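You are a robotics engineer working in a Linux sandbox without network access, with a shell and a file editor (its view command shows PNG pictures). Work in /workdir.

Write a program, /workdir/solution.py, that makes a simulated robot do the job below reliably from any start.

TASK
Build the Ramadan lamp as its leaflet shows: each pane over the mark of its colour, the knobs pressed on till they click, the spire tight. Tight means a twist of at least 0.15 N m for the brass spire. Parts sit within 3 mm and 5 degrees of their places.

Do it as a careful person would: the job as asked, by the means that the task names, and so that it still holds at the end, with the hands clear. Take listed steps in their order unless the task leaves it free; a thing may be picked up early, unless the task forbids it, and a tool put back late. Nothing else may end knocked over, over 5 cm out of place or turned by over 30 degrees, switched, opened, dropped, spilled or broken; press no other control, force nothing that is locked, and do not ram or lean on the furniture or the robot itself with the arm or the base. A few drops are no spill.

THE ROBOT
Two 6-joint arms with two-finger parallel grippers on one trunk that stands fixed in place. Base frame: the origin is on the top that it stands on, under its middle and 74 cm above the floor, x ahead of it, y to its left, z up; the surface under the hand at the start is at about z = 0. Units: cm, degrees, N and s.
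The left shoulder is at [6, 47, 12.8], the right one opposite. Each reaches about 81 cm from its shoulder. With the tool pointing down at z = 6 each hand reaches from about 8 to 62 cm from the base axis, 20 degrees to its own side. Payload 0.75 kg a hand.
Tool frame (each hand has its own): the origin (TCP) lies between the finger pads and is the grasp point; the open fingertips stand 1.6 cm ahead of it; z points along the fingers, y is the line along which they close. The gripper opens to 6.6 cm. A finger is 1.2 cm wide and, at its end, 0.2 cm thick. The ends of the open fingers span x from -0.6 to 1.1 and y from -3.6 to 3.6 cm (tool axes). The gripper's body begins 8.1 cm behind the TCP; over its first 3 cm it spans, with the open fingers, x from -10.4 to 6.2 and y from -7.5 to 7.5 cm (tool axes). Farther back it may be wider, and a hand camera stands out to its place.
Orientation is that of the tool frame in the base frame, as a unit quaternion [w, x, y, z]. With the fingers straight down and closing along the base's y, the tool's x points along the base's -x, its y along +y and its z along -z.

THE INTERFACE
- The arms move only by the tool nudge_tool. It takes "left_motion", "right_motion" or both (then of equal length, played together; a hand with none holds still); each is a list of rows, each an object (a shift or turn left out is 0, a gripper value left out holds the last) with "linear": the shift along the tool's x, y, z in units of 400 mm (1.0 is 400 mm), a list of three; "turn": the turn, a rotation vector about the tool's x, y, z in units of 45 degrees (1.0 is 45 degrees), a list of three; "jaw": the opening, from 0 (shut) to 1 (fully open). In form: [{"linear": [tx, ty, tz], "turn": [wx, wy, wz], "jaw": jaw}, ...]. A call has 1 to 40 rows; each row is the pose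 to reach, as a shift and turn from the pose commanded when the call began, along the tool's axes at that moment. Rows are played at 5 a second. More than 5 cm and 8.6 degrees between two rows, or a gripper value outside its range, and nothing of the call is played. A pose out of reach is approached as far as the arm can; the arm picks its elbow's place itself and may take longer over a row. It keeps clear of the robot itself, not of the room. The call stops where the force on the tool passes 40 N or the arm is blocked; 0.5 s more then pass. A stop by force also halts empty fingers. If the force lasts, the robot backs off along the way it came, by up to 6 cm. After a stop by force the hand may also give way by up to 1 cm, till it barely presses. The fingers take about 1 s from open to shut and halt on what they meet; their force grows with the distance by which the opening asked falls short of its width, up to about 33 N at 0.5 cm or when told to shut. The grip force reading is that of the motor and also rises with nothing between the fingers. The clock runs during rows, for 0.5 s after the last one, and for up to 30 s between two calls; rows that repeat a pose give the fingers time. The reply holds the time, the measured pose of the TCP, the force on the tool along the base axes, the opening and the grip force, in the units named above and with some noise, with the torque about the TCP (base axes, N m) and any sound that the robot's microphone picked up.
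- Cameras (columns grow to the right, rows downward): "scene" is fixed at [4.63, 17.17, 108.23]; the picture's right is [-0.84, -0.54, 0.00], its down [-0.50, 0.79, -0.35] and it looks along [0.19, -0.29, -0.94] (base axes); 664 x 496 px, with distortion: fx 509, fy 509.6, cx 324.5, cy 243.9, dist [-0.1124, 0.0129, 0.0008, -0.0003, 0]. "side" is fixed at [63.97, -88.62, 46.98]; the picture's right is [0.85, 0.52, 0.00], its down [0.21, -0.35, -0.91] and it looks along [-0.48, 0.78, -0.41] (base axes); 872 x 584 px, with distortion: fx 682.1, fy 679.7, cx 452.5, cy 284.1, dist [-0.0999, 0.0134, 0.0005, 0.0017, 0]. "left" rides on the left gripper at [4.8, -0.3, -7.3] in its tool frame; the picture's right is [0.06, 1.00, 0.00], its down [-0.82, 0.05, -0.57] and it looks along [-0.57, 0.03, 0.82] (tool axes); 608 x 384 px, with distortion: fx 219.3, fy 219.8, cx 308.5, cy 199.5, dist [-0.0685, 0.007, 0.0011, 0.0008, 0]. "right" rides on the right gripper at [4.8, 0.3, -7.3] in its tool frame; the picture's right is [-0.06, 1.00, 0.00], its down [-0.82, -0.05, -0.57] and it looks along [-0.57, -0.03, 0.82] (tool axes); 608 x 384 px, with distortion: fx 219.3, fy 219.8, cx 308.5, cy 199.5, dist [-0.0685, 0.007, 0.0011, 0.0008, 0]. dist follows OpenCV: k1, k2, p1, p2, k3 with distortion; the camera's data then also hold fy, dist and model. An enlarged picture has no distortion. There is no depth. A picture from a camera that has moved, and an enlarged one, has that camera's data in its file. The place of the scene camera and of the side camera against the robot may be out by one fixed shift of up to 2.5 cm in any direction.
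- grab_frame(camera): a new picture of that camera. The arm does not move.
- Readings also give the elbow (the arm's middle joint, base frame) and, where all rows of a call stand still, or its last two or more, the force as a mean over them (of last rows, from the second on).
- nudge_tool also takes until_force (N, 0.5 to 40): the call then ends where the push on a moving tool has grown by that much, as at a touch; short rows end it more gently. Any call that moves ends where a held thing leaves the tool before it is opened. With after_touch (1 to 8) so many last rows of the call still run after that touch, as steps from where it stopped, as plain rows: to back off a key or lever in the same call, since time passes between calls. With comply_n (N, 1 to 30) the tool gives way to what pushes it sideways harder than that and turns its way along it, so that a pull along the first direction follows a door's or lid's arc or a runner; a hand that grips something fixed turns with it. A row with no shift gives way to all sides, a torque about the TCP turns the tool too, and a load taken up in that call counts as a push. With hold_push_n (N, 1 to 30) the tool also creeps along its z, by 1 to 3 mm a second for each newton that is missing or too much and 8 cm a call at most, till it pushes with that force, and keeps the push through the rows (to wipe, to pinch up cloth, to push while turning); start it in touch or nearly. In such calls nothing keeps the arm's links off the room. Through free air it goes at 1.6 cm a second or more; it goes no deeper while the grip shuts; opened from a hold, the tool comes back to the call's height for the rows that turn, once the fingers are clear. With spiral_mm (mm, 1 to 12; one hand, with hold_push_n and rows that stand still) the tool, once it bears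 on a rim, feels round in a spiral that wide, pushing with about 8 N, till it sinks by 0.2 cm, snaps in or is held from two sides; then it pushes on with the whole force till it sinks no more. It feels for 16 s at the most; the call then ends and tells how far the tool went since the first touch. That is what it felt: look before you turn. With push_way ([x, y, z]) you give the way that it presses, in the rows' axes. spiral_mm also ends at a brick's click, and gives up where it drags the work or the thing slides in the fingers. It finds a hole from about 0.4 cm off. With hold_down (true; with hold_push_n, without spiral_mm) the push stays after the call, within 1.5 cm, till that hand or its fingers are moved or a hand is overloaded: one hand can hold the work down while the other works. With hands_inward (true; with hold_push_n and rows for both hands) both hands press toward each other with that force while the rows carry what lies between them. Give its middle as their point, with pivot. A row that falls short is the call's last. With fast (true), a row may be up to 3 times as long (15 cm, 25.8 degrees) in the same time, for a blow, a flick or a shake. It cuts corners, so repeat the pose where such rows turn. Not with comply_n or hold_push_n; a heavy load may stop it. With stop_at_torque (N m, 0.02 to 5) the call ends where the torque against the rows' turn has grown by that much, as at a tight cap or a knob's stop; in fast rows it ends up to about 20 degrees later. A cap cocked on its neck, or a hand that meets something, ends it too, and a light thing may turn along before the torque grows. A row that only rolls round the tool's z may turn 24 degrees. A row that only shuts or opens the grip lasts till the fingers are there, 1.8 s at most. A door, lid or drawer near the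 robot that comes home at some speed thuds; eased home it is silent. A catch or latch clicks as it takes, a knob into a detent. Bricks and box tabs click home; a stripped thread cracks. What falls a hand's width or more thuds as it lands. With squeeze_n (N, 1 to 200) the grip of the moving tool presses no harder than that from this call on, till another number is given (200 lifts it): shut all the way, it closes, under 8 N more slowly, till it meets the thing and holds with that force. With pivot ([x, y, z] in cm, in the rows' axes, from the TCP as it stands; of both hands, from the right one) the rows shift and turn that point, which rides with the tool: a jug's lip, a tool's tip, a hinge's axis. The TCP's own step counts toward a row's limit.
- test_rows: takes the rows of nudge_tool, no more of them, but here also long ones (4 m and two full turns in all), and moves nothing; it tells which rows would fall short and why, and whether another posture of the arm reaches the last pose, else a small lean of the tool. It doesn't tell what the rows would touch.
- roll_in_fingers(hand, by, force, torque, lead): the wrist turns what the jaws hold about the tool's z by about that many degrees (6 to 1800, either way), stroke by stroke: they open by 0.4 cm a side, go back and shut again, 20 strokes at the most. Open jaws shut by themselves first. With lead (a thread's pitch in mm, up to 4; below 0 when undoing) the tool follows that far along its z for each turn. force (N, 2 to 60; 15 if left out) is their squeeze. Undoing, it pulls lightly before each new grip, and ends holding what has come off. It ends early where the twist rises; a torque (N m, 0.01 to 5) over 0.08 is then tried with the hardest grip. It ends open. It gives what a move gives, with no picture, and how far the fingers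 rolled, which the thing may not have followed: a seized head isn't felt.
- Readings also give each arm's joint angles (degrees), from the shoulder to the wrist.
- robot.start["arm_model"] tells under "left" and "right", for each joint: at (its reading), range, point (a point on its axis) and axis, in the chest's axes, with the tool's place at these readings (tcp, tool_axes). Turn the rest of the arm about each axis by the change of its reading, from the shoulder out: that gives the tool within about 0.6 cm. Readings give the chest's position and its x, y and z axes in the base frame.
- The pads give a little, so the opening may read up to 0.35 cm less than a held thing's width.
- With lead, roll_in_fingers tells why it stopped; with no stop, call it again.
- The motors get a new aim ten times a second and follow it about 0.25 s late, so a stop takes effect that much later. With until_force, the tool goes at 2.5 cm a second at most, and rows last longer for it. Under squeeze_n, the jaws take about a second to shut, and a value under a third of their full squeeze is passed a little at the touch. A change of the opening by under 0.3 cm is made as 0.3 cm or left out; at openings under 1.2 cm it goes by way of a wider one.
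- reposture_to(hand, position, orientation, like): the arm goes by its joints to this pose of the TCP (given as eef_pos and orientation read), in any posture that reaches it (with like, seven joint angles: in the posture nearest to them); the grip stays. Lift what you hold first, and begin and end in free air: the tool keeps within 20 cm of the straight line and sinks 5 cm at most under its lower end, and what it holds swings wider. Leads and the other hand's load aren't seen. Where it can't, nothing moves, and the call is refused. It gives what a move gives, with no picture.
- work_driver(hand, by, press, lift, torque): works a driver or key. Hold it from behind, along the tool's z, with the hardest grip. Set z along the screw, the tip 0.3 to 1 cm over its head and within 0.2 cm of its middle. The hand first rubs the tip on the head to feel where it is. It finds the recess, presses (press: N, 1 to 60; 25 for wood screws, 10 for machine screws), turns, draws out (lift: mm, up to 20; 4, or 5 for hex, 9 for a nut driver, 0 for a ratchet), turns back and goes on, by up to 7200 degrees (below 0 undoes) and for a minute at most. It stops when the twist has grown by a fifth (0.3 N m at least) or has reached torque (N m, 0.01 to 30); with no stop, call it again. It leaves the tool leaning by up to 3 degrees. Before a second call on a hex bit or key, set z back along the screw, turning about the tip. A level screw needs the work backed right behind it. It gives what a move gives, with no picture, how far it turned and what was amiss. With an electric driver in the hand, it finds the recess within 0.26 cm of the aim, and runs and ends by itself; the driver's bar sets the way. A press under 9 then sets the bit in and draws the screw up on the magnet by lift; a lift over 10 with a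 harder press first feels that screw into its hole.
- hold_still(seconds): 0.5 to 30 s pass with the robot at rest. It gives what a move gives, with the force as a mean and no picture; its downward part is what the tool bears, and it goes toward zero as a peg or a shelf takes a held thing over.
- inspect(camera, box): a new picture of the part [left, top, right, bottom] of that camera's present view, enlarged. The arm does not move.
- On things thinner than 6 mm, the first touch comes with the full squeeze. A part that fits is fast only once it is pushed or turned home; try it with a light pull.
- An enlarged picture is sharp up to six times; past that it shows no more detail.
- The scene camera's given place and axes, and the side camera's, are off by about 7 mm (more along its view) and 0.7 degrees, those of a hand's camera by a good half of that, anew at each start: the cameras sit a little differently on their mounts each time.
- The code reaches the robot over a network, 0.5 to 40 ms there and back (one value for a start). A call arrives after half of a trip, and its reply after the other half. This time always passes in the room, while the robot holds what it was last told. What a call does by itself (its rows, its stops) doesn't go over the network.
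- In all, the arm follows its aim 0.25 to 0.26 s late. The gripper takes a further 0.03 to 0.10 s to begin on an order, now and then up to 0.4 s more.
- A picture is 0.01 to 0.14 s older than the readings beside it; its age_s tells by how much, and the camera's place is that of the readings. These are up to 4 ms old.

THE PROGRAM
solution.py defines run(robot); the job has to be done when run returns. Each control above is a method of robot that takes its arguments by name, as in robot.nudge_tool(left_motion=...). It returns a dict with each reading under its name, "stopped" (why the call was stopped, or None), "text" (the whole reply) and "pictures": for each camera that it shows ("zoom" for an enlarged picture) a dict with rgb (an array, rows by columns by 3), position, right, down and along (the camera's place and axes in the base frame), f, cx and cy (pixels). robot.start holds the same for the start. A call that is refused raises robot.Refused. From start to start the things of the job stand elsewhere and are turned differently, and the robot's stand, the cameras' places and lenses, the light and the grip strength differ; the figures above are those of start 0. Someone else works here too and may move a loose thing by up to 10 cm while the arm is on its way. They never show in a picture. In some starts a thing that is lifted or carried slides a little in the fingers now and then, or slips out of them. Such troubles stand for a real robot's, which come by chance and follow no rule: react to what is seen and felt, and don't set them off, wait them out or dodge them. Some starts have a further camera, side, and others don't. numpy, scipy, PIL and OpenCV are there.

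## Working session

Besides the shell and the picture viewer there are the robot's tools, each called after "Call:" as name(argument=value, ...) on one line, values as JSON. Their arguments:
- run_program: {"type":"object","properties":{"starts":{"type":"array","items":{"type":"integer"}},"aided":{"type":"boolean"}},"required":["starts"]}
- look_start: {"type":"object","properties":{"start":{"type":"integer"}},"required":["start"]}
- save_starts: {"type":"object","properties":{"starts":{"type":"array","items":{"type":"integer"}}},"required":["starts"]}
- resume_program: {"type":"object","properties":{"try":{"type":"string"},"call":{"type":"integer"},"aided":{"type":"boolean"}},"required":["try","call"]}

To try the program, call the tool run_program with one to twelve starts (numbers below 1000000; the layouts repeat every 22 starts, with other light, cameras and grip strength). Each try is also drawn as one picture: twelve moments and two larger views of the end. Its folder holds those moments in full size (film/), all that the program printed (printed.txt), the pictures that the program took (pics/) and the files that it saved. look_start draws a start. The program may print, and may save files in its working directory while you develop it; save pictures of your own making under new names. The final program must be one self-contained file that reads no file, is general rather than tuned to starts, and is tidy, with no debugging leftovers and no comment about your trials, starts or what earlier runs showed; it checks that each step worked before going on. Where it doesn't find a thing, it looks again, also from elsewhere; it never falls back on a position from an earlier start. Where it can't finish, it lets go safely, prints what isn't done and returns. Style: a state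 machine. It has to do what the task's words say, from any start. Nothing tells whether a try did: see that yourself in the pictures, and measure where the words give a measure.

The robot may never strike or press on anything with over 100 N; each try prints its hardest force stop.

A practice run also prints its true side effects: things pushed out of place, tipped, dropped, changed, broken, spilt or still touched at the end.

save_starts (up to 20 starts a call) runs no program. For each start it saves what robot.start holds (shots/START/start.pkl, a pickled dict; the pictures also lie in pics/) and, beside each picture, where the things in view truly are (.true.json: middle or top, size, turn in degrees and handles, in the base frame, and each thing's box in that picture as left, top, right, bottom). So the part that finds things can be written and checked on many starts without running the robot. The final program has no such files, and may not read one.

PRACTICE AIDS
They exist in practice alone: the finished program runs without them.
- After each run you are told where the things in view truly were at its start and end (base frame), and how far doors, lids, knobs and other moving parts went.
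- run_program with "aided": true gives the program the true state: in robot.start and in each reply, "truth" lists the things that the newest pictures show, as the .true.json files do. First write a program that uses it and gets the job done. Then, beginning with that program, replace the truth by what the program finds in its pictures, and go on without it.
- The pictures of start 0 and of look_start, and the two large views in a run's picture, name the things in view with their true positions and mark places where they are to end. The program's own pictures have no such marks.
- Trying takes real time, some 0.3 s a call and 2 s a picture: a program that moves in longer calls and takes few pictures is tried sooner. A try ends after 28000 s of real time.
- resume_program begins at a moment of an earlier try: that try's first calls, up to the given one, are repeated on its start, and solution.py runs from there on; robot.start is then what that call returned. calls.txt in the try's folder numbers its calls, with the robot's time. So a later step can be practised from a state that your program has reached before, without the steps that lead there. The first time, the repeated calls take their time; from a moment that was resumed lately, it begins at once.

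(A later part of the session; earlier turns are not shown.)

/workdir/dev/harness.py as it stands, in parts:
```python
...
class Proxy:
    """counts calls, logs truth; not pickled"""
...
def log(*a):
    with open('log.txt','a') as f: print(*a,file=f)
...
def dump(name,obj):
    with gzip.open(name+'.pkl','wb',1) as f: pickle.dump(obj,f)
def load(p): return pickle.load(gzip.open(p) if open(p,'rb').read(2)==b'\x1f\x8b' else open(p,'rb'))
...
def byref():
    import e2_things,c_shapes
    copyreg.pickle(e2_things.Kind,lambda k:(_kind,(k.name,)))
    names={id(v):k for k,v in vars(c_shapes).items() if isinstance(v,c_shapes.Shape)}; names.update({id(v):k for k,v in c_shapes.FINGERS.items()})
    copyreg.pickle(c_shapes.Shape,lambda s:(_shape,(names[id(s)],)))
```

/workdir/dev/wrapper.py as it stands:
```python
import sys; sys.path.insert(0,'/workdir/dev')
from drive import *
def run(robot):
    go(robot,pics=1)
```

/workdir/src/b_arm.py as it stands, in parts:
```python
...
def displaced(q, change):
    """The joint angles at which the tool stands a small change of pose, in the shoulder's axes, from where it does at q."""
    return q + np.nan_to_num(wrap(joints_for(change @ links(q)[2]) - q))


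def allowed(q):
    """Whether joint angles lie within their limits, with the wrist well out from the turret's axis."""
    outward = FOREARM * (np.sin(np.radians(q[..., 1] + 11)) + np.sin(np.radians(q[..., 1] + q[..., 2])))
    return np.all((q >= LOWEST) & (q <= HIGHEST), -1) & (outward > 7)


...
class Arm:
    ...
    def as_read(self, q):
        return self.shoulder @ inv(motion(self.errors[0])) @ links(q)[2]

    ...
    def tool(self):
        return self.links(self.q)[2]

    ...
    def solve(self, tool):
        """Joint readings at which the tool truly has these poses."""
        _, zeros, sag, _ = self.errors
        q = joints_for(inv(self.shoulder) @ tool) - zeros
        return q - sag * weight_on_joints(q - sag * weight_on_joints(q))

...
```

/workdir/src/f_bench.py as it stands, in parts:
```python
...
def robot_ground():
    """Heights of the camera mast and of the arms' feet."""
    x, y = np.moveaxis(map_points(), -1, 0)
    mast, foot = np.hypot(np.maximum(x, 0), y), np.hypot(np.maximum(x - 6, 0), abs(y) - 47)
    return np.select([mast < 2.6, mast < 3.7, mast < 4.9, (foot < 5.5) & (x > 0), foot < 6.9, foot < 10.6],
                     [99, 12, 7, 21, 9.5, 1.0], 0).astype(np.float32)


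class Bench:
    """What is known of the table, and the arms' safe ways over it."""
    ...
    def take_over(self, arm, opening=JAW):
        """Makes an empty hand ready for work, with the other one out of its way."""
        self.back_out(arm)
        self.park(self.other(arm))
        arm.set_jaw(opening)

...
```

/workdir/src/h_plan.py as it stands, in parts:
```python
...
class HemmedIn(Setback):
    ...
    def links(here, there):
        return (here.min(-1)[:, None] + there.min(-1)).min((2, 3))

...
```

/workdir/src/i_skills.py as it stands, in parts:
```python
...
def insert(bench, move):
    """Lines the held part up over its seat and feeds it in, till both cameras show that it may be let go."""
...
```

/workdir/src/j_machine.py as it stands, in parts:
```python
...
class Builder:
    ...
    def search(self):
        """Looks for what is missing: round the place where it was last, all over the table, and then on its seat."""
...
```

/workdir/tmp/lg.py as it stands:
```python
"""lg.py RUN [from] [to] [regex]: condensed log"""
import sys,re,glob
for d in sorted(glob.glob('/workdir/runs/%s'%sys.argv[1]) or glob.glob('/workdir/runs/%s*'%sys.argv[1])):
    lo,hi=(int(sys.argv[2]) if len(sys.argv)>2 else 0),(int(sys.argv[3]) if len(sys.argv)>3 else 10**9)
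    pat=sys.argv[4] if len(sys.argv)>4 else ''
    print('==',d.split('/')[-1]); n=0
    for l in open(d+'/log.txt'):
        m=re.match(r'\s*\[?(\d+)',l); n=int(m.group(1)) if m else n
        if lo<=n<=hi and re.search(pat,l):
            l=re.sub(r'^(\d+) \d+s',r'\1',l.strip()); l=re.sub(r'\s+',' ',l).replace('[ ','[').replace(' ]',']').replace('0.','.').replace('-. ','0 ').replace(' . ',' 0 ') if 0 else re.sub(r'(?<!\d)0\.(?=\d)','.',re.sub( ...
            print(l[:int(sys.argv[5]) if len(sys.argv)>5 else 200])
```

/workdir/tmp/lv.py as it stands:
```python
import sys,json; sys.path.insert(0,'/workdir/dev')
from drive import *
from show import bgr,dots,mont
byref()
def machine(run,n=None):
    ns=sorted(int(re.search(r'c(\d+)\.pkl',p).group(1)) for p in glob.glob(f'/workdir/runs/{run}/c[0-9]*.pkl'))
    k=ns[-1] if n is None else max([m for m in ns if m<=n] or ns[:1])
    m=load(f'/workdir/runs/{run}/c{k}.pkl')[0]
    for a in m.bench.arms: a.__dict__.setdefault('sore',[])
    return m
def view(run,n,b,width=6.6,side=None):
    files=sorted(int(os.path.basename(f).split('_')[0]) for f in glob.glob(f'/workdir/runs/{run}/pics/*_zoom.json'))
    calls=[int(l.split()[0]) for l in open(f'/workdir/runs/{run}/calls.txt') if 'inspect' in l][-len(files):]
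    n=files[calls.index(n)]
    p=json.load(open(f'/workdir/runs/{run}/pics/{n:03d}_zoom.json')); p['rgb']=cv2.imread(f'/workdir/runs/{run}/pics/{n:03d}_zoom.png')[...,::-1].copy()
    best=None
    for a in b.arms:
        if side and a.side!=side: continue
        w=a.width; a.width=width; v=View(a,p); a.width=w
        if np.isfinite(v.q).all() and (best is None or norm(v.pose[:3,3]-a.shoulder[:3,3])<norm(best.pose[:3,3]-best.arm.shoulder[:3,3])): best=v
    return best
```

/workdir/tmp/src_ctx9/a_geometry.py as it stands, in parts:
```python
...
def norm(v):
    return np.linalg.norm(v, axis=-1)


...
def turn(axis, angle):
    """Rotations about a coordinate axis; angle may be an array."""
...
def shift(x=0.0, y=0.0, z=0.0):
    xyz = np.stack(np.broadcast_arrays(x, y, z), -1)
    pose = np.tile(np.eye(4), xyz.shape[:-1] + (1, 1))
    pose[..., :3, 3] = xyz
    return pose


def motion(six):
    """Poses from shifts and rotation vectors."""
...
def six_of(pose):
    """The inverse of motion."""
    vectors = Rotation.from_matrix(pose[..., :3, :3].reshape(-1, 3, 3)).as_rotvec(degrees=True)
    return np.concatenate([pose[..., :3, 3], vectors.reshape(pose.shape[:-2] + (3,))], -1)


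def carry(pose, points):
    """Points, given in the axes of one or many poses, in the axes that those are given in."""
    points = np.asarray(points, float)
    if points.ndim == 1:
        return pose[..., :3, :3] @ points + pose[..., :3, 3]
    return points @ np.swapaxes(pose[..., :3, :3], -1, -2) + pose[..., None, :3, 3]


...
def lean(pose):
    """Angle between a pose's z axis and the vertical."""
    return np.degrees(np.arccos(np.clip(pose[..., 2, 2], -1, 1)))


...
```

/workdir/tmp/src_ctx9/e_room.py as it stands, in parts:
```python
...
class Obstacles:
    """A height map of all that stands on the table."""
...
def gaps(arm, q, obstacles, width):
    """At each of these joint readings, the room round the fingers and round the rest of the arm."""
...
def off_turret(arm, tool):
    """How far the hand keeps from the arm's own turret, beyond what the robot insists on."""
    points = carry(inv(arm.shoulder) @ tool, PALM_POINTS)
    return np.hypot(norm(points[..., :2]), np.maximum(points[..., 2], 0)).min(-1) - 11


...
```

```bash
cd /workdir/tmp; grep -H -i "out of reach," ../runs/044*/log.txt | sed 's/.*runs.044_//; s/.log.txt: */ /; s/None//; s/hand out of reach, approached as far as the arm can//' | cut -c1-150 | uniq -f2 | head -30; cat > t.py <<'EOF'
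from lv import *
for run,n in (('044_start20',1858),('044_start21',2241),('044_start39',981),('044_start18',1300),('044_start19',1166),('044_start19',1507),('044_start21',1539)):
    m=machine(run,n); b=m.bench; a=m.move.arm
    print(run,n,a.side,a.q.round(),'read',displaced(a.q,inv(motion(a.errors[0]))).round(),a.tool[:3,3].round(1),'z',a.tool[:3,2],'x',a.tool[:3,0],'w',a.width,'turret %.1f'%off_turret(a,a.tool),'off',a.errors[0][:3])
EOF
python t.py | sed 's/  */ /g'
```

```text
start18 [1300]  right : row 4 (row 4: the arm would meet the robot's body; short by 0.4 cm and 0.0 degrees)
start18 [1362]  right : row 1 (row 1: the arm can't take that pose from this posture; short by 0.0 cm and 3.0 degrees)
start18 [1491]  right : row 1 (row 1: the arm would meet the robot's body; short by 0.3 cm and 0.0 degrees)
start18 [1492]  right : row 1 (row 1: the arm would meet the robot's body; short by 0.8 cm and 1.0 degrees)
start18 [1493]  right : row 1 (row 1: the arm would meet the robot's body; short by 1.1 cm and 1.0 degrees)
start18 [1494]  right : row 1 (row 1: the arm would meet the robot's body; short by 1.0 cm and 1.0 degrees)
start18 [1499]  right : row 1 (row 1: the arm would meet the robot's body; short by 1.1 cm and 1.0 degrees)
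start18 [1504]  right : row 1 (row 1: the arm would meet the robot's body; short by 1.0 cm and 1.0 degrees)
start18 [1505]  right : row 1 (row 1: the arm would meet the robot's body; short by 1.1 cm and 1.0 degrees)
start18 [1507]  right : row 1 (row 1: the arm would meet the robot's body; short by 1.0 cm and 1.0 degrees)
start18 [1509]  right : row 1 (row 1: the arm would meet the robot's body; short by 1.1 cm and 1.0 degrees)
start18 [1510]  right : row 1 (row 1: the arm would meet the robot's body; short by 1.0 cm and 1.0 degrees)
start19 [1166]  right : row 1 (row 1: the arm would meet the robot's body; short by 0.3 cm and 0.0 degrees)
start20 [1858]  right : row 1 (row 1: the arm can't take that pose from this posture; short by 0.0 cm and 3.0 degrees)
start21 [1539]  right : row 1 (row 1: the arm would meet the robot's body; short by 0.4 cm and 0.0 degrees)
start21 [1558]  right : row 1 (row 1: the arm would meet the robot's body; short by 0.5 cm and 0.0 degrees)
start21 [2241]  left : row 1 (row 1: the arm can't take that pose from this posture; short by 0.0 cm and 3.0 degrees)
start39 [981]  right : row 1 (row 1: the arm can't take that pose from this posture; short by 0.0 cm and 3.0 degrees)
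044_start20 1858 right [ 58. 37. 69. 66. 61. -93.] read [ 59. 36. 70. 66. 60. -94.] [22.9 10.9 15.5] z [-0.51 0.7 -0.49] x [ 0.29 -0.39 -0.87] w 2.57 turret 37.6 off [ 0.97 -0.17 0.04]
044_start21 2241 left [-77. 18. 59. -2. 104. -73.] read [-76. 18. 59. -2. 104. -72.] [15.9 3.9 26.2] z [-0. 0. -1.] x [-0.99 0.1 0. ] w 3.86 turret 31.0 off [-0.57 -0.26 -0.01]
044_start39 981 right [ 64. 15. 119. 151. 32. 22.] read [ 63. 15. 119. 150. 32. 23.] [24.7 3.6 14.6] z [ 0.17 0.95 -0.26] x [0.04 0.25 0.97] w 2.6 turret 22.6 off [-0.43 0.03 -0.06]
044_start18 1300 right [ 103. 5. 128. -40. 27. -109.] read [ 104. 5. 127. -39. 28. -109.] [ 3.1 -8.2 4.4] z [ 0.2 0.45 -0.87] x [0.34 0.8 0.5 ] w 2.57 turret 13.4 off [ 0.39 -0.16 -0. ]
044_start19 1166 right [114. -5. 147. -24. 66. -30.] read [112. -6. 148. -25. 66. -31.] [ 6.2 -30.6 2.3] z [ 0.46 -0.19 -0.87] x [ 0.8 -0.33 0.5 ] w 2.56 turret 0.1 off [-0.87 0.25 -0.04]
044_start19 1507 right [114. -4. 147. -24. 66. -29.] read [112. -5. 148. -25. 66. -31.] [ 6.3 -30.6 2.2] z [ 0.47 -0.19 -0.86] x [ 0.8 -0.33 0.51] w 2.56 turret 0.1 off [-0.87 0.25 -0.04]
044_start21 1539 right [ 84. 15. 120. 40. 44. 71.] read [ 86. 15. 120. 39. 44. 73.] [ 0.5 -9.3 2. ] z [-0.48 0.16 -0.86] x [-0.82 0.28 0.51] w 2.57 turret 17.2 off [ 1. -0.11 -0.14]
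```

```bash
cd /workdir/tmp; grep -H -i "out of reach," ../runs/04[0-3]*/log.txt | sed 's/.*runs.//; s/.log.txt: */ /; s/None//; s/hand out of reach, approached as far as the arm can//' | cut -c1-150 | head -12; python lg.py 044_start20 1853 1862 '' 150; python lg.py 044_start39 975 990 '' 150;  python lg.py 044_start21 2232 2245 '' 150; python lg.py 044_start18 1355 1366 '' 150; sed -n '1853,1862p' ../runs/044_start20/calls.txt
```

```text
040_start5 [1494]  right : row 1 (row 1: the arm can't take that pose from this posture; short by 0.0 cm and 3.0 degrees)
041_start26 [1949]  left : row 1 (row 1: the arm would meet the robot's body; short by 0.3 cm and 0.0 degrees)
042_start17 [1453]  right : row 1 (row 1: the arm can't take that pose from this posture; short by 0.0 cm and 3.0 degrees)
042_start18 [1538]  right : row 1 (row 1: the arm would meet the robot's body; short by 0.3 cm and 1.0 degrees)
== 044_start20
1853 sight knob [-.03 0. -.04 -.01 1.18 .12] base [.01 .11 .03] [.02 -.03 .04] .00/0 .78/148 .79/84 .82/141 .83/89 .91/268 .90/132 .90/709 .93/196 .93
1853 off [.05 -.02 .15 .41 -.4 -.72]
1853 state fasten
1854 press .79 [0. -.1 7.7] 1.18
1855 press .78 [-1.3 -3.6 10.3] 1.18
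[1856] None heard: snap
1856 press .68 [.9 .1 13.3] 1.18
[1858] None right hand out of reach, approached as far as the arm can: row 1 (row 1: the arm can't take that pose from this posture; short by .0 cm an
1858 SETBACK the right arm was stopped: out of reach
1858 state recover
1858 state choose
1858 state check
1858 state tick_off
1858 state choose
1858 state fetch
1859 SETBACK no free way for the arm
1859 state recover
1859 state choose
1859 state fetch
== 044_start39
975 sight knob [.04 -.01 -.05 .03 -1.76 .02] base [0. -.01 0.] [.06 -.01 -.02] .77/109 .77/162 .91/205 .83/381 .89/181 .96/217 .82/93 .79/225 .96/141 
975 off [.01 .03 .13 -.2 -1.01 .19]
975 state fasten
976 press .79 [.2 1.5 7.5] 1.2
977 press .77 [-1.6 -.2 11.4] 1.2
978 press .77 [.4 -.3 12.7] 1.2
[979] None heard: snap
979 press .69 [.2 3.8 18.] 1.2
[981] None right hand out of reach, approached as far as the arm can: row 1 (row 1: the arm can't take that pose from this posture; short by .0 cm and
981 SETBACK the right arm was stopped: out of reach
981 state recover
981 state choose
981 state check
981 state tick_off
981 state choose
981 state fetch
988 locate knob .92 .73 [26.36 -25.76 1.84] 90
988 move right 15 75 seat
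== 044_start21
2238 twist .25 [.18 -.07 .24] 2.44 0
2239 twist .06 [.16 -.08 .19] 2.38 6
2240 twist .38 [-.08 .02 .22] 2.34 0
2240 stroke True 36
[2241] None left hand out of reach, approached as far as the arm can: row 1 (row 1: the arm can't take that pose from this posture; short by .0 cm and
2241 SETBACK the left arm was stopped: out of reach
2241 state recover
2241 state choose
2241 state check
== 044_start18
1357 sight knob [-.15 -.01 -.07 .6 5.56 .76] base [.02 -.11 -0.] [-0. .06 .16] .52/122 .86/150 .92/168 .83/288 .87/74 .90/191 .80/144 .86/523 .92/177 
1357 off [-.11 0. .11 -1.46 5.43 -.09]
1357 state fasten
1358 press .8 [1.4 .6 7.2] 1.15
1359 press .78 [1.7 2.1 12.3] 1.15
[1360] None heard: snap
1360 press .67 [-.5 -.7 14.4] 1.15
[1362] None right hand out of reach, approached as far as the arm can: row 1 (row 1: the arm can't take that pose from this posture; short by .0 cm an
1362 SETBACK the right arm was stopped: out of reach
1362 state recover
1362 state choose
1362 state check
1362 state tick_off
1362 state choose
1362 state fetch
1853 2136.2 s inspect
1854 2139.2 s nudge_tool
1855 2139.9 s nudge_tool
1856 2140.7 s nudge_tool
1857 2141.4 s nudge_tool
1858 2142.8 s nudge_tool
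1859 2144.4 s nudge_tool
1860 2149.5 s nudge_tool
1861 2153.6 s nudge_tool
1862 2155.1 s nudge_tool
```

```bash
cd /workdir/tmp; python lg.py 044_start18 1465 1511 'state [^rc]|SETB|move|locate|grip|width| T ' 110 | head -24; python lg.py 044_start21 1385 1600 'state [^rc]|SETB|move|locate|grip|width| T |put|push' 130 | head -50; cat > t.py <<'EOF'
from lv import *
for run,n in (('044_start18',1491),('044_start18',1494),('044_start18',1505),('044_start21',1558),('044_start21',1448)):
    m=machine(run,n); b=m.bench; a=m.move.arm
    print(run,n,a.side,a.q.round(),a.tool[:3,3].round(1),'z',a.tool[:3,2],'x',a.tool[:3,0],'w',a.width,'turret %.1f'%off_turret(a,a.tool),gaps(a,a.q[None],Obstacles(robot_ground()),a.width))
EOF
python t.py | sed 's/  */ /g'
```

```text
== 044_start18
1467 state fasten
1476 state tick_off
1476 state fetch
[1481] T corner knob [23.4 2.8 14.9] 36.0 0
1481 locate knob .89 .74 [3.59 -6.79 .65] 89
1481 move right 44 45 seat
1488 locate knob .83 .75 [3.59 -6.86 .65] 90
1491 SETBACK the right arm was stopped: out of reach
1491 state fetch
1492 SETBACK the right arm was stopped: out of reach
1492 state fetch
1493 SETBACK the right arm was stopped: out of reach
1493 state fetch
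1494 SETBACK the right arm was stopped: out of reach
1494 state fetch
1495 SETBACK the right arm was stopped: out of reach
1495 state fetch
1496 SETBACK the right arm was stopped: out of reach
1496 state fetch
1497 SETBACK the right arm was stopped: out of reach
1497 state fetch
1498 SETBACK the right arm was stopped: out of reach
1498 state fetch
== 044_start21
1385 state tick_off
1385 state fetch
[1390] T corner knob [21.3 .6 14.9] -14.0 0
1390 locate knob .9 .73 [.02 -13.72 .64] 90
1390 move right 15 75 seat
1395 locate knob .89 .68 [.08 -13.73 .63] 90
1405 at grip .0 [-.04 -0. 0.] [-.4 .9 2.7]
1406 width 1.16
1408 state deliver
1442 state fasten
1448 SETBACK the right arm was stopped: stopped in row 1 (right hand): the force on the tool passed its limit at 40 N (the reading
1448 state tick_off
1448 state fetch
1454 locate knob .88 .67 [42.11 -29.3 .63] 91
1454 move right 31 60 seat
1460 locate knob .85 .69 [42.13 -29.16 .63] 90
1470 at grip -.01 [-.01 -.06 .01] [1.1 .3 2.1]
1471 width 1.16
1473 state deliver
[1478] T held corner knob off [.03 -.11 .05] tilt 1
1510 state fasten
1518 state tick_off
1518 state fetch
[1524] T corner knob [21.2 7. 14.9] -11.0 0
1524 locate knob .9 .64 [-.49 -8.8 .64] 90
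1524 move right 30 30 [4.8 -20.56 .65]
1528 locate knob .89 .7 [-.5 -8.8 .64] 90
1539 SETBACK the right arm was stopped: out of reach
1539 state fetch
1545 locate knob .86 .71 [-.5 -8.8 .65] 90
1545 move right 30 30 [34.6 8.76 .65]
1549 locate knob .8 .84 [-.46 -8.76 .65] 90
1558 SETBACK the right arm was stopped: out of reach
1559 state fetch
1565 locate knob .88 .73 [-.47 -8.77 .64] 90
1565 move right 25 20 [26. -4.6 .65]
1570 locate knob .89 .74 [-.47 -8.79 .64] 90
1583 at grip .03 [.02 -.04 .02] [1.7 -2.6 .4]
1584 width 2.34
1586 state deliver
044_start18 1491 right [108. 7. 136. -91. 27. 124.] [ 3.4 -7.9 3.6] z [ 0.28 0.65 -0.71] x [-0.27 -0.65 -0.71] w 2.57 turret 13.1 (array([1.4]), array([2.2]))
044_start18 1494 right [108. 7. 136. -90. 27. 123.] [ 3.4 -8. 3.6] z [ 0.29 0.64 -0.71] x [-0.28 -0.66 -0.7 ] w 2.57 turret 13.1 (array([1.4]), array([2.2]))
044_start18 1505 right [108. 7. 136. -90. 27. 123.] [ 3.3 -7.8 3.7] z [ 0.28 0.64 -0.71] x [-0.28 -0.65 -0.7 ] w 2.57 turret 13.2 (array([1.4]), array([2.2]))
044_start21 1558 right [ 85. 14. 119. 39. 44. -106.] [ 0.2 -8.9 2.6] z [-0.47 0.17 -0.86] x [ 0.82 -0.28 -0.5 ] w 2.57 turret 17.5 (array([0.4]), array([0.8]))
044_start21 1448 right [ 92. 5. 136. -161. 36. -15.] [ 9.5 -0.8 14.5] z [ 0.21 0.95 -0.23] x [0.04 0.23 0.97] w 2.31 turret 14.9 (array([2.2]), array([2.2]))
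```

```bash
cd /workdir; cat > solution.py <<'EOF'
import sys; sys.path.insert(0,'/workdir/dev')
from drive import *
def run(robot):
    byref(); robot=Proxy(robot); b=Bench(robot); rng=np.random.default_rng(1); out=[]
    for arm in b.arms: b.take_over(arm,2.6)
    for arm in b.arms[::-1]:
        s=np.sign(arm.shoulder[1,3]); n=0; t0=time.time()
        while n<(420 if s<0 else 160):
            turret=n%3==2
            R=turn(Z,rng.uniform(0,360))@turn(Y,180-rng.choice([0,15,30,45,60,75]))@turn(Z,rng.uniform(0,360))
            z=rng.choice([2,2,4,8,14,22]); az=rng.uniform(-10,150)*s*(-1 if turret else 1)
            c=np.array([6,47*s]) if turret else np.zeros(2); u=turn(Z,az)[:3,0]
            d=np.arange(30,-1,-1.); P=shift(*(np.r_[c,z]+np.outer(d,u)).T)@R
            q=arm.solve(P); ok=np.logical_and.accumulate(np.all((q>LOWEST-[0,0,0,0,6,0])&(q<HIGHEST),1)&(abs(np.diff(q,axis=0,prepend=q[:1])).max(1)<25))
            if ok.sum()<12: continue
            k=ok.sum(); up=arm.solve(shift(z=14)@P[0])
            if not allowed(up): continue
            route=np.vstack([np.linspace(arm.aim,up,8)[1:],q[0],q[2:k:1]])[:40]
            st=six_of(inv(arm.as_read(arm.aim))@arm.as_read(route))
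            try: r=robot._r.test_rows(**{f'{arm.side}_motion':[{"linear":(v[:3]/40).tolist(),"turn":(v[3:]/45).tolist()} for v in st]}); text=r['text']
            except robot.Refused as e: text='REFUSED '+str(e)
            out.append((arm.side,turret,route,text,arm.shoulder)); n+=1
        log(arm.side,time.time()-t0); dump('probe',out)
EOF
```

```text
(no output)
```

Call:
run_program(starts=[18,19])

```text
start 18: the program ran to its end; ended at 27 s after 584 calls; force stops 0; side effects: none; picture: runs/045_start18/film.png
truly, at the start (base frame, cm): six-sided frame middle [23.3, 9.3, 7.3], turned -89.0 degrees; battery candle middle [0.0, 16.8, 4.3], turned 50.0 degrees; red pane middle [23.3, 41.9, 5.7], turned 25.0 degrees; green pane middle [28.7, 30.5, 5.7], turned 25.0 degrees; red pane middle [25.1, 38.1, 5.7], turned 25.0 degrees; green pane middle [30.5, 26.7, 5.7], turned 25.0 degrees; red pane middle [26.9, 34.3, 5.7], turned 25.0 degrees; green pane middle [32.3, 22.9, 5.7], turned 25.0 degrees; six-sided collar middle [32.6, -12.5, 1.7], turned -90.0 degrees; brass dome middle [27.8, -28.4, 5.9], turned 86.0 degrees; large blue bead middle [11.9, 35.7, 1.1], turned 101.0 degrees; small white bead middle [8.4, 17.9, 0.8], turned 24.0 degrees; corner knob middle [12.0, 0.7, 0.6], turned 36.0 degrees; corner knob middle [3.6, -6.6, 0.6], turned 156.0 degrees; corner knob middle [12.0, 7.5, 0.6], turned -70.0 degrees; corner knob middle [22.3, -9.5, 0.6], turned 158.0 degrees
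truly, at the end (base frame, cm): six-sided frame middle [23.3, 9.3, 7.3], turned -89.0 degrees; battery candle middle [0.0, 16.8, 4.3], turned 50.0 degrees; red pane middle [23.3, 41.9, 5.7], turned 25.0 degrees; green pane middle [28.7, 30.5, 5.7], turned 25.0 degrees; red pane middle [25.1, 38.1, 5.7], turned 25.0 degrees; green pane middle [30.5, 26.7, 5.7], turned 25.0 degrees; red pane middle [26.9, 34.3, 5.7], turned 25.0 degrees; green pane middle [32.3, 22.9, 5.7], turned 25.0 degrees; six-sided collar middle [32.6, -12.5, 1.7], turned -90.0 degrees; brass dome middle [27.8, -28.4, 5.9], turned 86.0 degrees; large blue bead middle [11.9, 35.7, 1.1], turned 101.0 degrees; small white bead middle [8.4, 17.9, 0.8], turned 24.0 degrees; corner knob middle [12.0, 0.7, 0.6], turned 36.0 degrees; corner knob middle [3.6, -6.6, 0.6], turned 156.0 degrees; corner knob middle [12.0, 7.5, 0.6], turned -70.0 degrees; corner knob middle [22.3, -9.5, 0.6], turned 158.0 degrees

start 19: the program ran to its end; ended at 11 s after 584 calls; force stops 0; side effects: none; picture: runs/045_start19/film.png
truly, at the start (base frame, cm): six-sided frame middle [20.5, 5.2, 7.3], turned -31.0 degrees; battery candle middle [35.9, 10.9, 4.3], turned -32.0 degrees; red pane middle [23.7, 43.5, 5.7], turned 7.0 degrees; green pane middle [25.2, 31.0, 5.7], turned 7.0 degrees; red pane middle [24.2, 39.4, 5.7], turned 7.0 degrees; green pane middle [25.7, 26.9, 5.7], turned 7.0 degrees; red pane middle [24.7, 35.2, 5.7], turned 7.0 degrees; green pane middle [26.2, 22.7, 5.7], turned 7.0 degrees; six-sided collar middle [31.5, -16.0, 1.7], turned -90.0 degrees; brass dome middle [38.6, -31.0, 5.9], turned 177.0 degrees; large blue bead middle [42.9, 25.2, 1.1], turned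 56.0 degrees; small white bead middle [4.4, 19.5, 0.8], turned 76.0 degrees; corner knob middle [21.4, -9.4, 0.6], turned 136.0 degrees; corner knob middle [7.2, -31.4, 0.6], turned -112.0 degrees; corner knob middle [39.0, -1.6, 0.6], turned -65.0 degrees; corner knob middle [8.3, -10.4, 0.6], turned -152.0 degrees
truly, at the end (base frame, cm): six-sided frame middle [20.5, 5.2, 7.3], turned -31.0 degrees; battery candle middle [35.9, 10.9, 4.3], turned -32.0 degrees; red pane middle [23.7, 43.5, 5.7], turned 7.0 degrees; green pane middle [25.2, 31.0, 5.7], turned 7.0 degrees; red pane middle [24.2, 39.4, 5.7], turned 7.0 degrees; green pane middle [25.7, 26.9, 5.7], turned 7.0 degrees; red pane middle [24.7, 35.2, 5.7], turned 7.0 degrees; green pane middle [26.2, 22.7, 5.7], turned 7.0 degrees; six-sided collar middle [31.5, -16.0, 1.7], turned -90.0 degrees; brass dome middle [38.6, -31.0, 5.9], turned 177.0 degrees; large blue bead middle [42.9, 25.2, 1.1], turned 56.0 degrees; small white bead middle [4.4, 19.5, 0.8], turned 76.0 degrees; corner knob middle [21.4, -9.4, 0.6], turned 136.0 degrees; corner knob middle [7.2, -31.4, 0.6], turned -112.0 degrees; corner knob middle [39.0, -1.6, 0.6], turned -65.0 degrees; corner knob middle [8.3, -10.4, 0.6], turned -152.0 degrees
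```

```bash
cd /workdir; cp dev/wrapper.py solution.py; cd tmp; cat > t.py <<'EOF'
from lv import *
import collections
O=load('/workdir/runs/045_start18/probe.pkl')
for o in O[:3]: print(len(o[2]),o[3][:520],'\n')
print(collections.Counter(re.sub(r'[\d.]+','N',o[3])[:110] for o in O).most_common(8))
EOF
python t.py; cat ../runs/045_start19/log.txt
```

```text
37 right hand would fall short: row 18, 19, 20, 21, 22, 23, 24, 25, 26, 27, 28, 29, 30, 31, 32, 33, 34, 35, 36, 37 (row 18: the arm would meet the robot's body; short by 0.8 cm and 0.0 degrees; another posture of the arm reaches the last pose) 

37 right hand would fall short: row 7, 8, 9, 10, 11, 12, 13, 14, 15, 16, 17, 18, 19, 20, 21, 22, 23, 24, 25, 26, 27, 28, 29, 30, 31, 32, 33, 34, 35, 36, 37 (row 7: joint 6 at its end (1 is at the shoulder); short by 0.2 cm and 20.0 degrees; no clear posture reaches the last pose from here) 

32 right hand would fall short: row 23, 24, 25, 26, 27, 28, 29, 30, 31, 32 (row 23: the arm would meet the robot's body; short by 0.5 cm and 0.0 degrees; no clear posture reaches the last pose from here) 

[('right hand would fall short: row N, N, N, N, N, N, N, N, N, N, N, N, N, N, N, N, N, N, N, N, N, N, N, N, N, N,', 77), ('every row is in reach', 34), ("right hand would fall short: row N, N, N, N, N, N, N, N (row N: the arm would meet the robot's body; short by ", 34), ('left hand would fall short: row N, N, N, N, N, N, N, N, N, N, N, N, N, N, N, N, N, N, N, N, N, N, N, N, N, N, ', 32), ("right hand would fall short: row N, N, N, N, N, N, N, N, N, N, N, N, N (row N: the arm would meet the robot's ", 31), ("right hand would fall short: row N, N, N, N, N, N, N, N, N (row N: the arm would meet the robot's body; short ", 27), ("right hand would fall short: row N, N, N, N, N, N, N (row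 N: the arm would meet the robot's body; short by N c", 22), ("right hand would fall short: row N, N, N, N, N, N (row N: the arm would meet the robot's body; short by N cm a", 20)]
right 79.2887876033783
left 33.003870248794556
```

```bash
cd /workdir/tmp; cat > kz.py <<'EOF'
from lv import *
def scans(n,turret):
    B=[];F=[]
    for side,t,route,text,sh in load(f'/workdir/runs/045_start{n}/probe.pkl'):
        if t!=turret: continue
        m=re.search(r'\(row (\d+): (.*?); short by ([\d.]+) cm',text)
        if m and 'body' in m.group(2) and int(m.group(1))>8:
            k=int(m.group(1))-1; step=norm(links(route[k])[2][:3,3]-links(route[k-1])[2][:3,3]); f=min(float(m.group(3))/step,1.3)
            B.append((route[k]+(route[k-1]-route[k])*f,sh))
    return np.array([b[0] for b in B]),np.array([b[1] for b in B])
if __name__=='__main__':
    q,sh=scans(18,False); e,w,T=[sh@l for l in links(q)]; print(len(q))
    o=np.argsort(T[:,2,2])
    for i in o[:45]:
        loc=carry(inv(T[i]),(0,0,T[i,2,3])); print('p',T[i,:3,3].round(1),'r %.1f'%norm(T[i,:2,3]),'tilt',round(180-lean(T[i])),'mast in tool',loc[:2].round(1))
EOF
python kz.py | sed 's/  */ /g'
```

```text
261
p [-5.2 -6.3 2. ] r 8.2 tilt 0 mast in tool [-7.2 3.9]
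p [ 0.4 -3.7 22. ] r 3.7 tilt 0 mast in tool [2. 3.1]
p [ 2.5 -6.7 14. ] r 7.1 tilt 0 mast in tool [-3.1 6.4]
p [ 0.6 -5.5 14. ] r 5.5 tilt 0 mast in tool [1.2 5.4]
p [ 8.5 -0.4 2. ] r 8.5 tilt 0 mast in tool [5.8 6.3]
p [ 2.2 7.1 14. ] r 7.4 tilt 0 mast in tool [-4.2 6.1]
p [9.5 3.7 8. ] r 10.2 tilt 0 mast in tool [-10.2 -0.5]
p [-0.2 3.1 22. ] r 3.1 tilt 0 mast in tool [-3. 0.8]
p [ 4.4 -7.8 2. ] r 9.0 tilt 0 mast in tool [-4.4 7.8]
p [ 1.2 -1.1 22. ] r 1.6 tilt 0 mast in tool [1.3 0.9]
p [ 6.3 11.1 2. ] r 12.8 tilt 0 mast in tool [-12.5 2.8]
p [-0.3 -5.7 14. ] r 5.7 tilt 0 mast in tool [2.3 5.2]
p [-0.7 7.3 14. ] r 7.3 tilt 0 mast in tool [-6.8 -2.8]
p [-7.8 9.1 14. ] r 12.0 tilt 0 mast in tool [ -3.1 -11.6]
p [ 0.3 -0.6 22. ] r 0.7 tilt 0 mast in tool [0.1 0.7]
p [ 6.4 -5.8 2. ] r 8.6 tilt 0 mast in tool [8.6 0.7]
p [ 4.7 10.2 2. ] r 11.2 tilt 0 mast in tool [-9.8 5.5]
p [ 4.4 -11.4 2. ] r 12.2 tilt 0 mast in tool [-11.1 -5.1]
p [ 1.5 -12.6 8. ] r 12.7 tilt 0 mast in tool [-12.2 -3.6]
p [ -4.1 -12.7 22. ] r 13.3 tilt 0 mast in tool [-10.8 -7.8]
p [-4. -9.6 14. ] r 10.4 tilt 0 mast in tool [ 3.6 -9.8]
p [ 5.4 -5.8 2. ] r 7.9 tilt 0 mast in tool [ 7.3 -2.9]
p [11.5 -0.5 2. ] r 11.5 tilt 0 mast in tool [-11.2 2.8]
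p [ 5.6 -8.8 2. ] r 10.4 tilt 0 mast in tool [3.2 9.9]
p [ 3.5 -0.8 14. ] r 3.6 tilt 0 mast in tool [3.3 1.4]
p [-10.1 -6.9 8. ] r 12.2 tilt 0 mast in tool [-5.7 10.8]
p [ 3.5 -12.5 2. ] r 13.0 tilt 0 mast in tool [-13. -0.8]
p [ 0.4 -2.1 22. ] r 2.1 tilt 0 mast in tool [2.1 0.5]
p [ -4.5 -13.5 4. ] r 14.2 tilt 0 mast in tool [-14.2 -0.9]
p [ 0.6 3.1 22. ] r 3.1 tilt 0 mast in tool [ 1.5 -2.7]
p [11.8 1.2 2. ] r 11.9 tilt 0 mast in tool [-11.9 0.1]
p [-3.7 7.3 4. ] r 8.2 tilt 0 mast in tool [-4.1 7.1]
p [-11.9 -8.6 2. ] r 14.7 tilt 0 mast in tool [-14.5 2.6]
p [ 4.4 -4.8 22. ] r 6.5 tilt 0 mast in tool [-5.8 -2.9]
p [ 5.2 -2.9 8. ] r 6.0 tilt 0 mast in tool [5.6 2.3]
p [ 5.7 -0.8 8. ] r 5.8 tilt 0 mast in tool [ 2.9 -5. ]
p [6. 5.4 2. ] r 8.1 tilt 0 mast in tool [ 7.5 -3. ]
p [ 3.3 -7.8 4. ] r 8.5 tilt 0 mast in tool [-5.2 6.7]
p [ 4.8 -9.2 2. ] r 10.4 tilt 0 mast in tool [ 1.2 10.3]
p [ 7.1 -4.8 14. ] r 8.6 tilt 0 mast in tool [-8.6 -0.8]
p [ 7.9 -4.5 8. ] r 9.1 tilt 0 mast in tool [-8. -4.3]
p [ 2.1 -4.9 14. ] r 5.3 tilt 0 mast in tool [4.1 3.4]
p [ 0.6 -9.1 2. ] r 9.1 tilt 0 mast in tool [-5.1 -7.5]
p [-3.7 -7.9 14. ] r 8.7 tilt 0 mast in tool [-2.6 -8.3]
p [ 8.5 -6.2 2. ] r 10.5 tilt 0 mast in tool [ 1.7 10.4]
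```

```bash
cd /workdir && wc -l src/*.py && ls runs | tail -12
```

```text
   120 src/a_geometry.py
   257 src/b_arm.py
   126 src/c_shapes.py
   300 src/d_vision.py
   147 src/e2_things.py
   124 src/e_room.py
   301 src/f_bench.py
   113 src/g_survey.py
   246 src/h_plan.py
   374 src/i_skills.py
   264 src/j_machine.py
  2372 total
043_start24
043_start7
044_start14
044_start16
044_start18
044_start19
044_start20
044_start21
044_start35
044_start39
045_start18
045_start19
```

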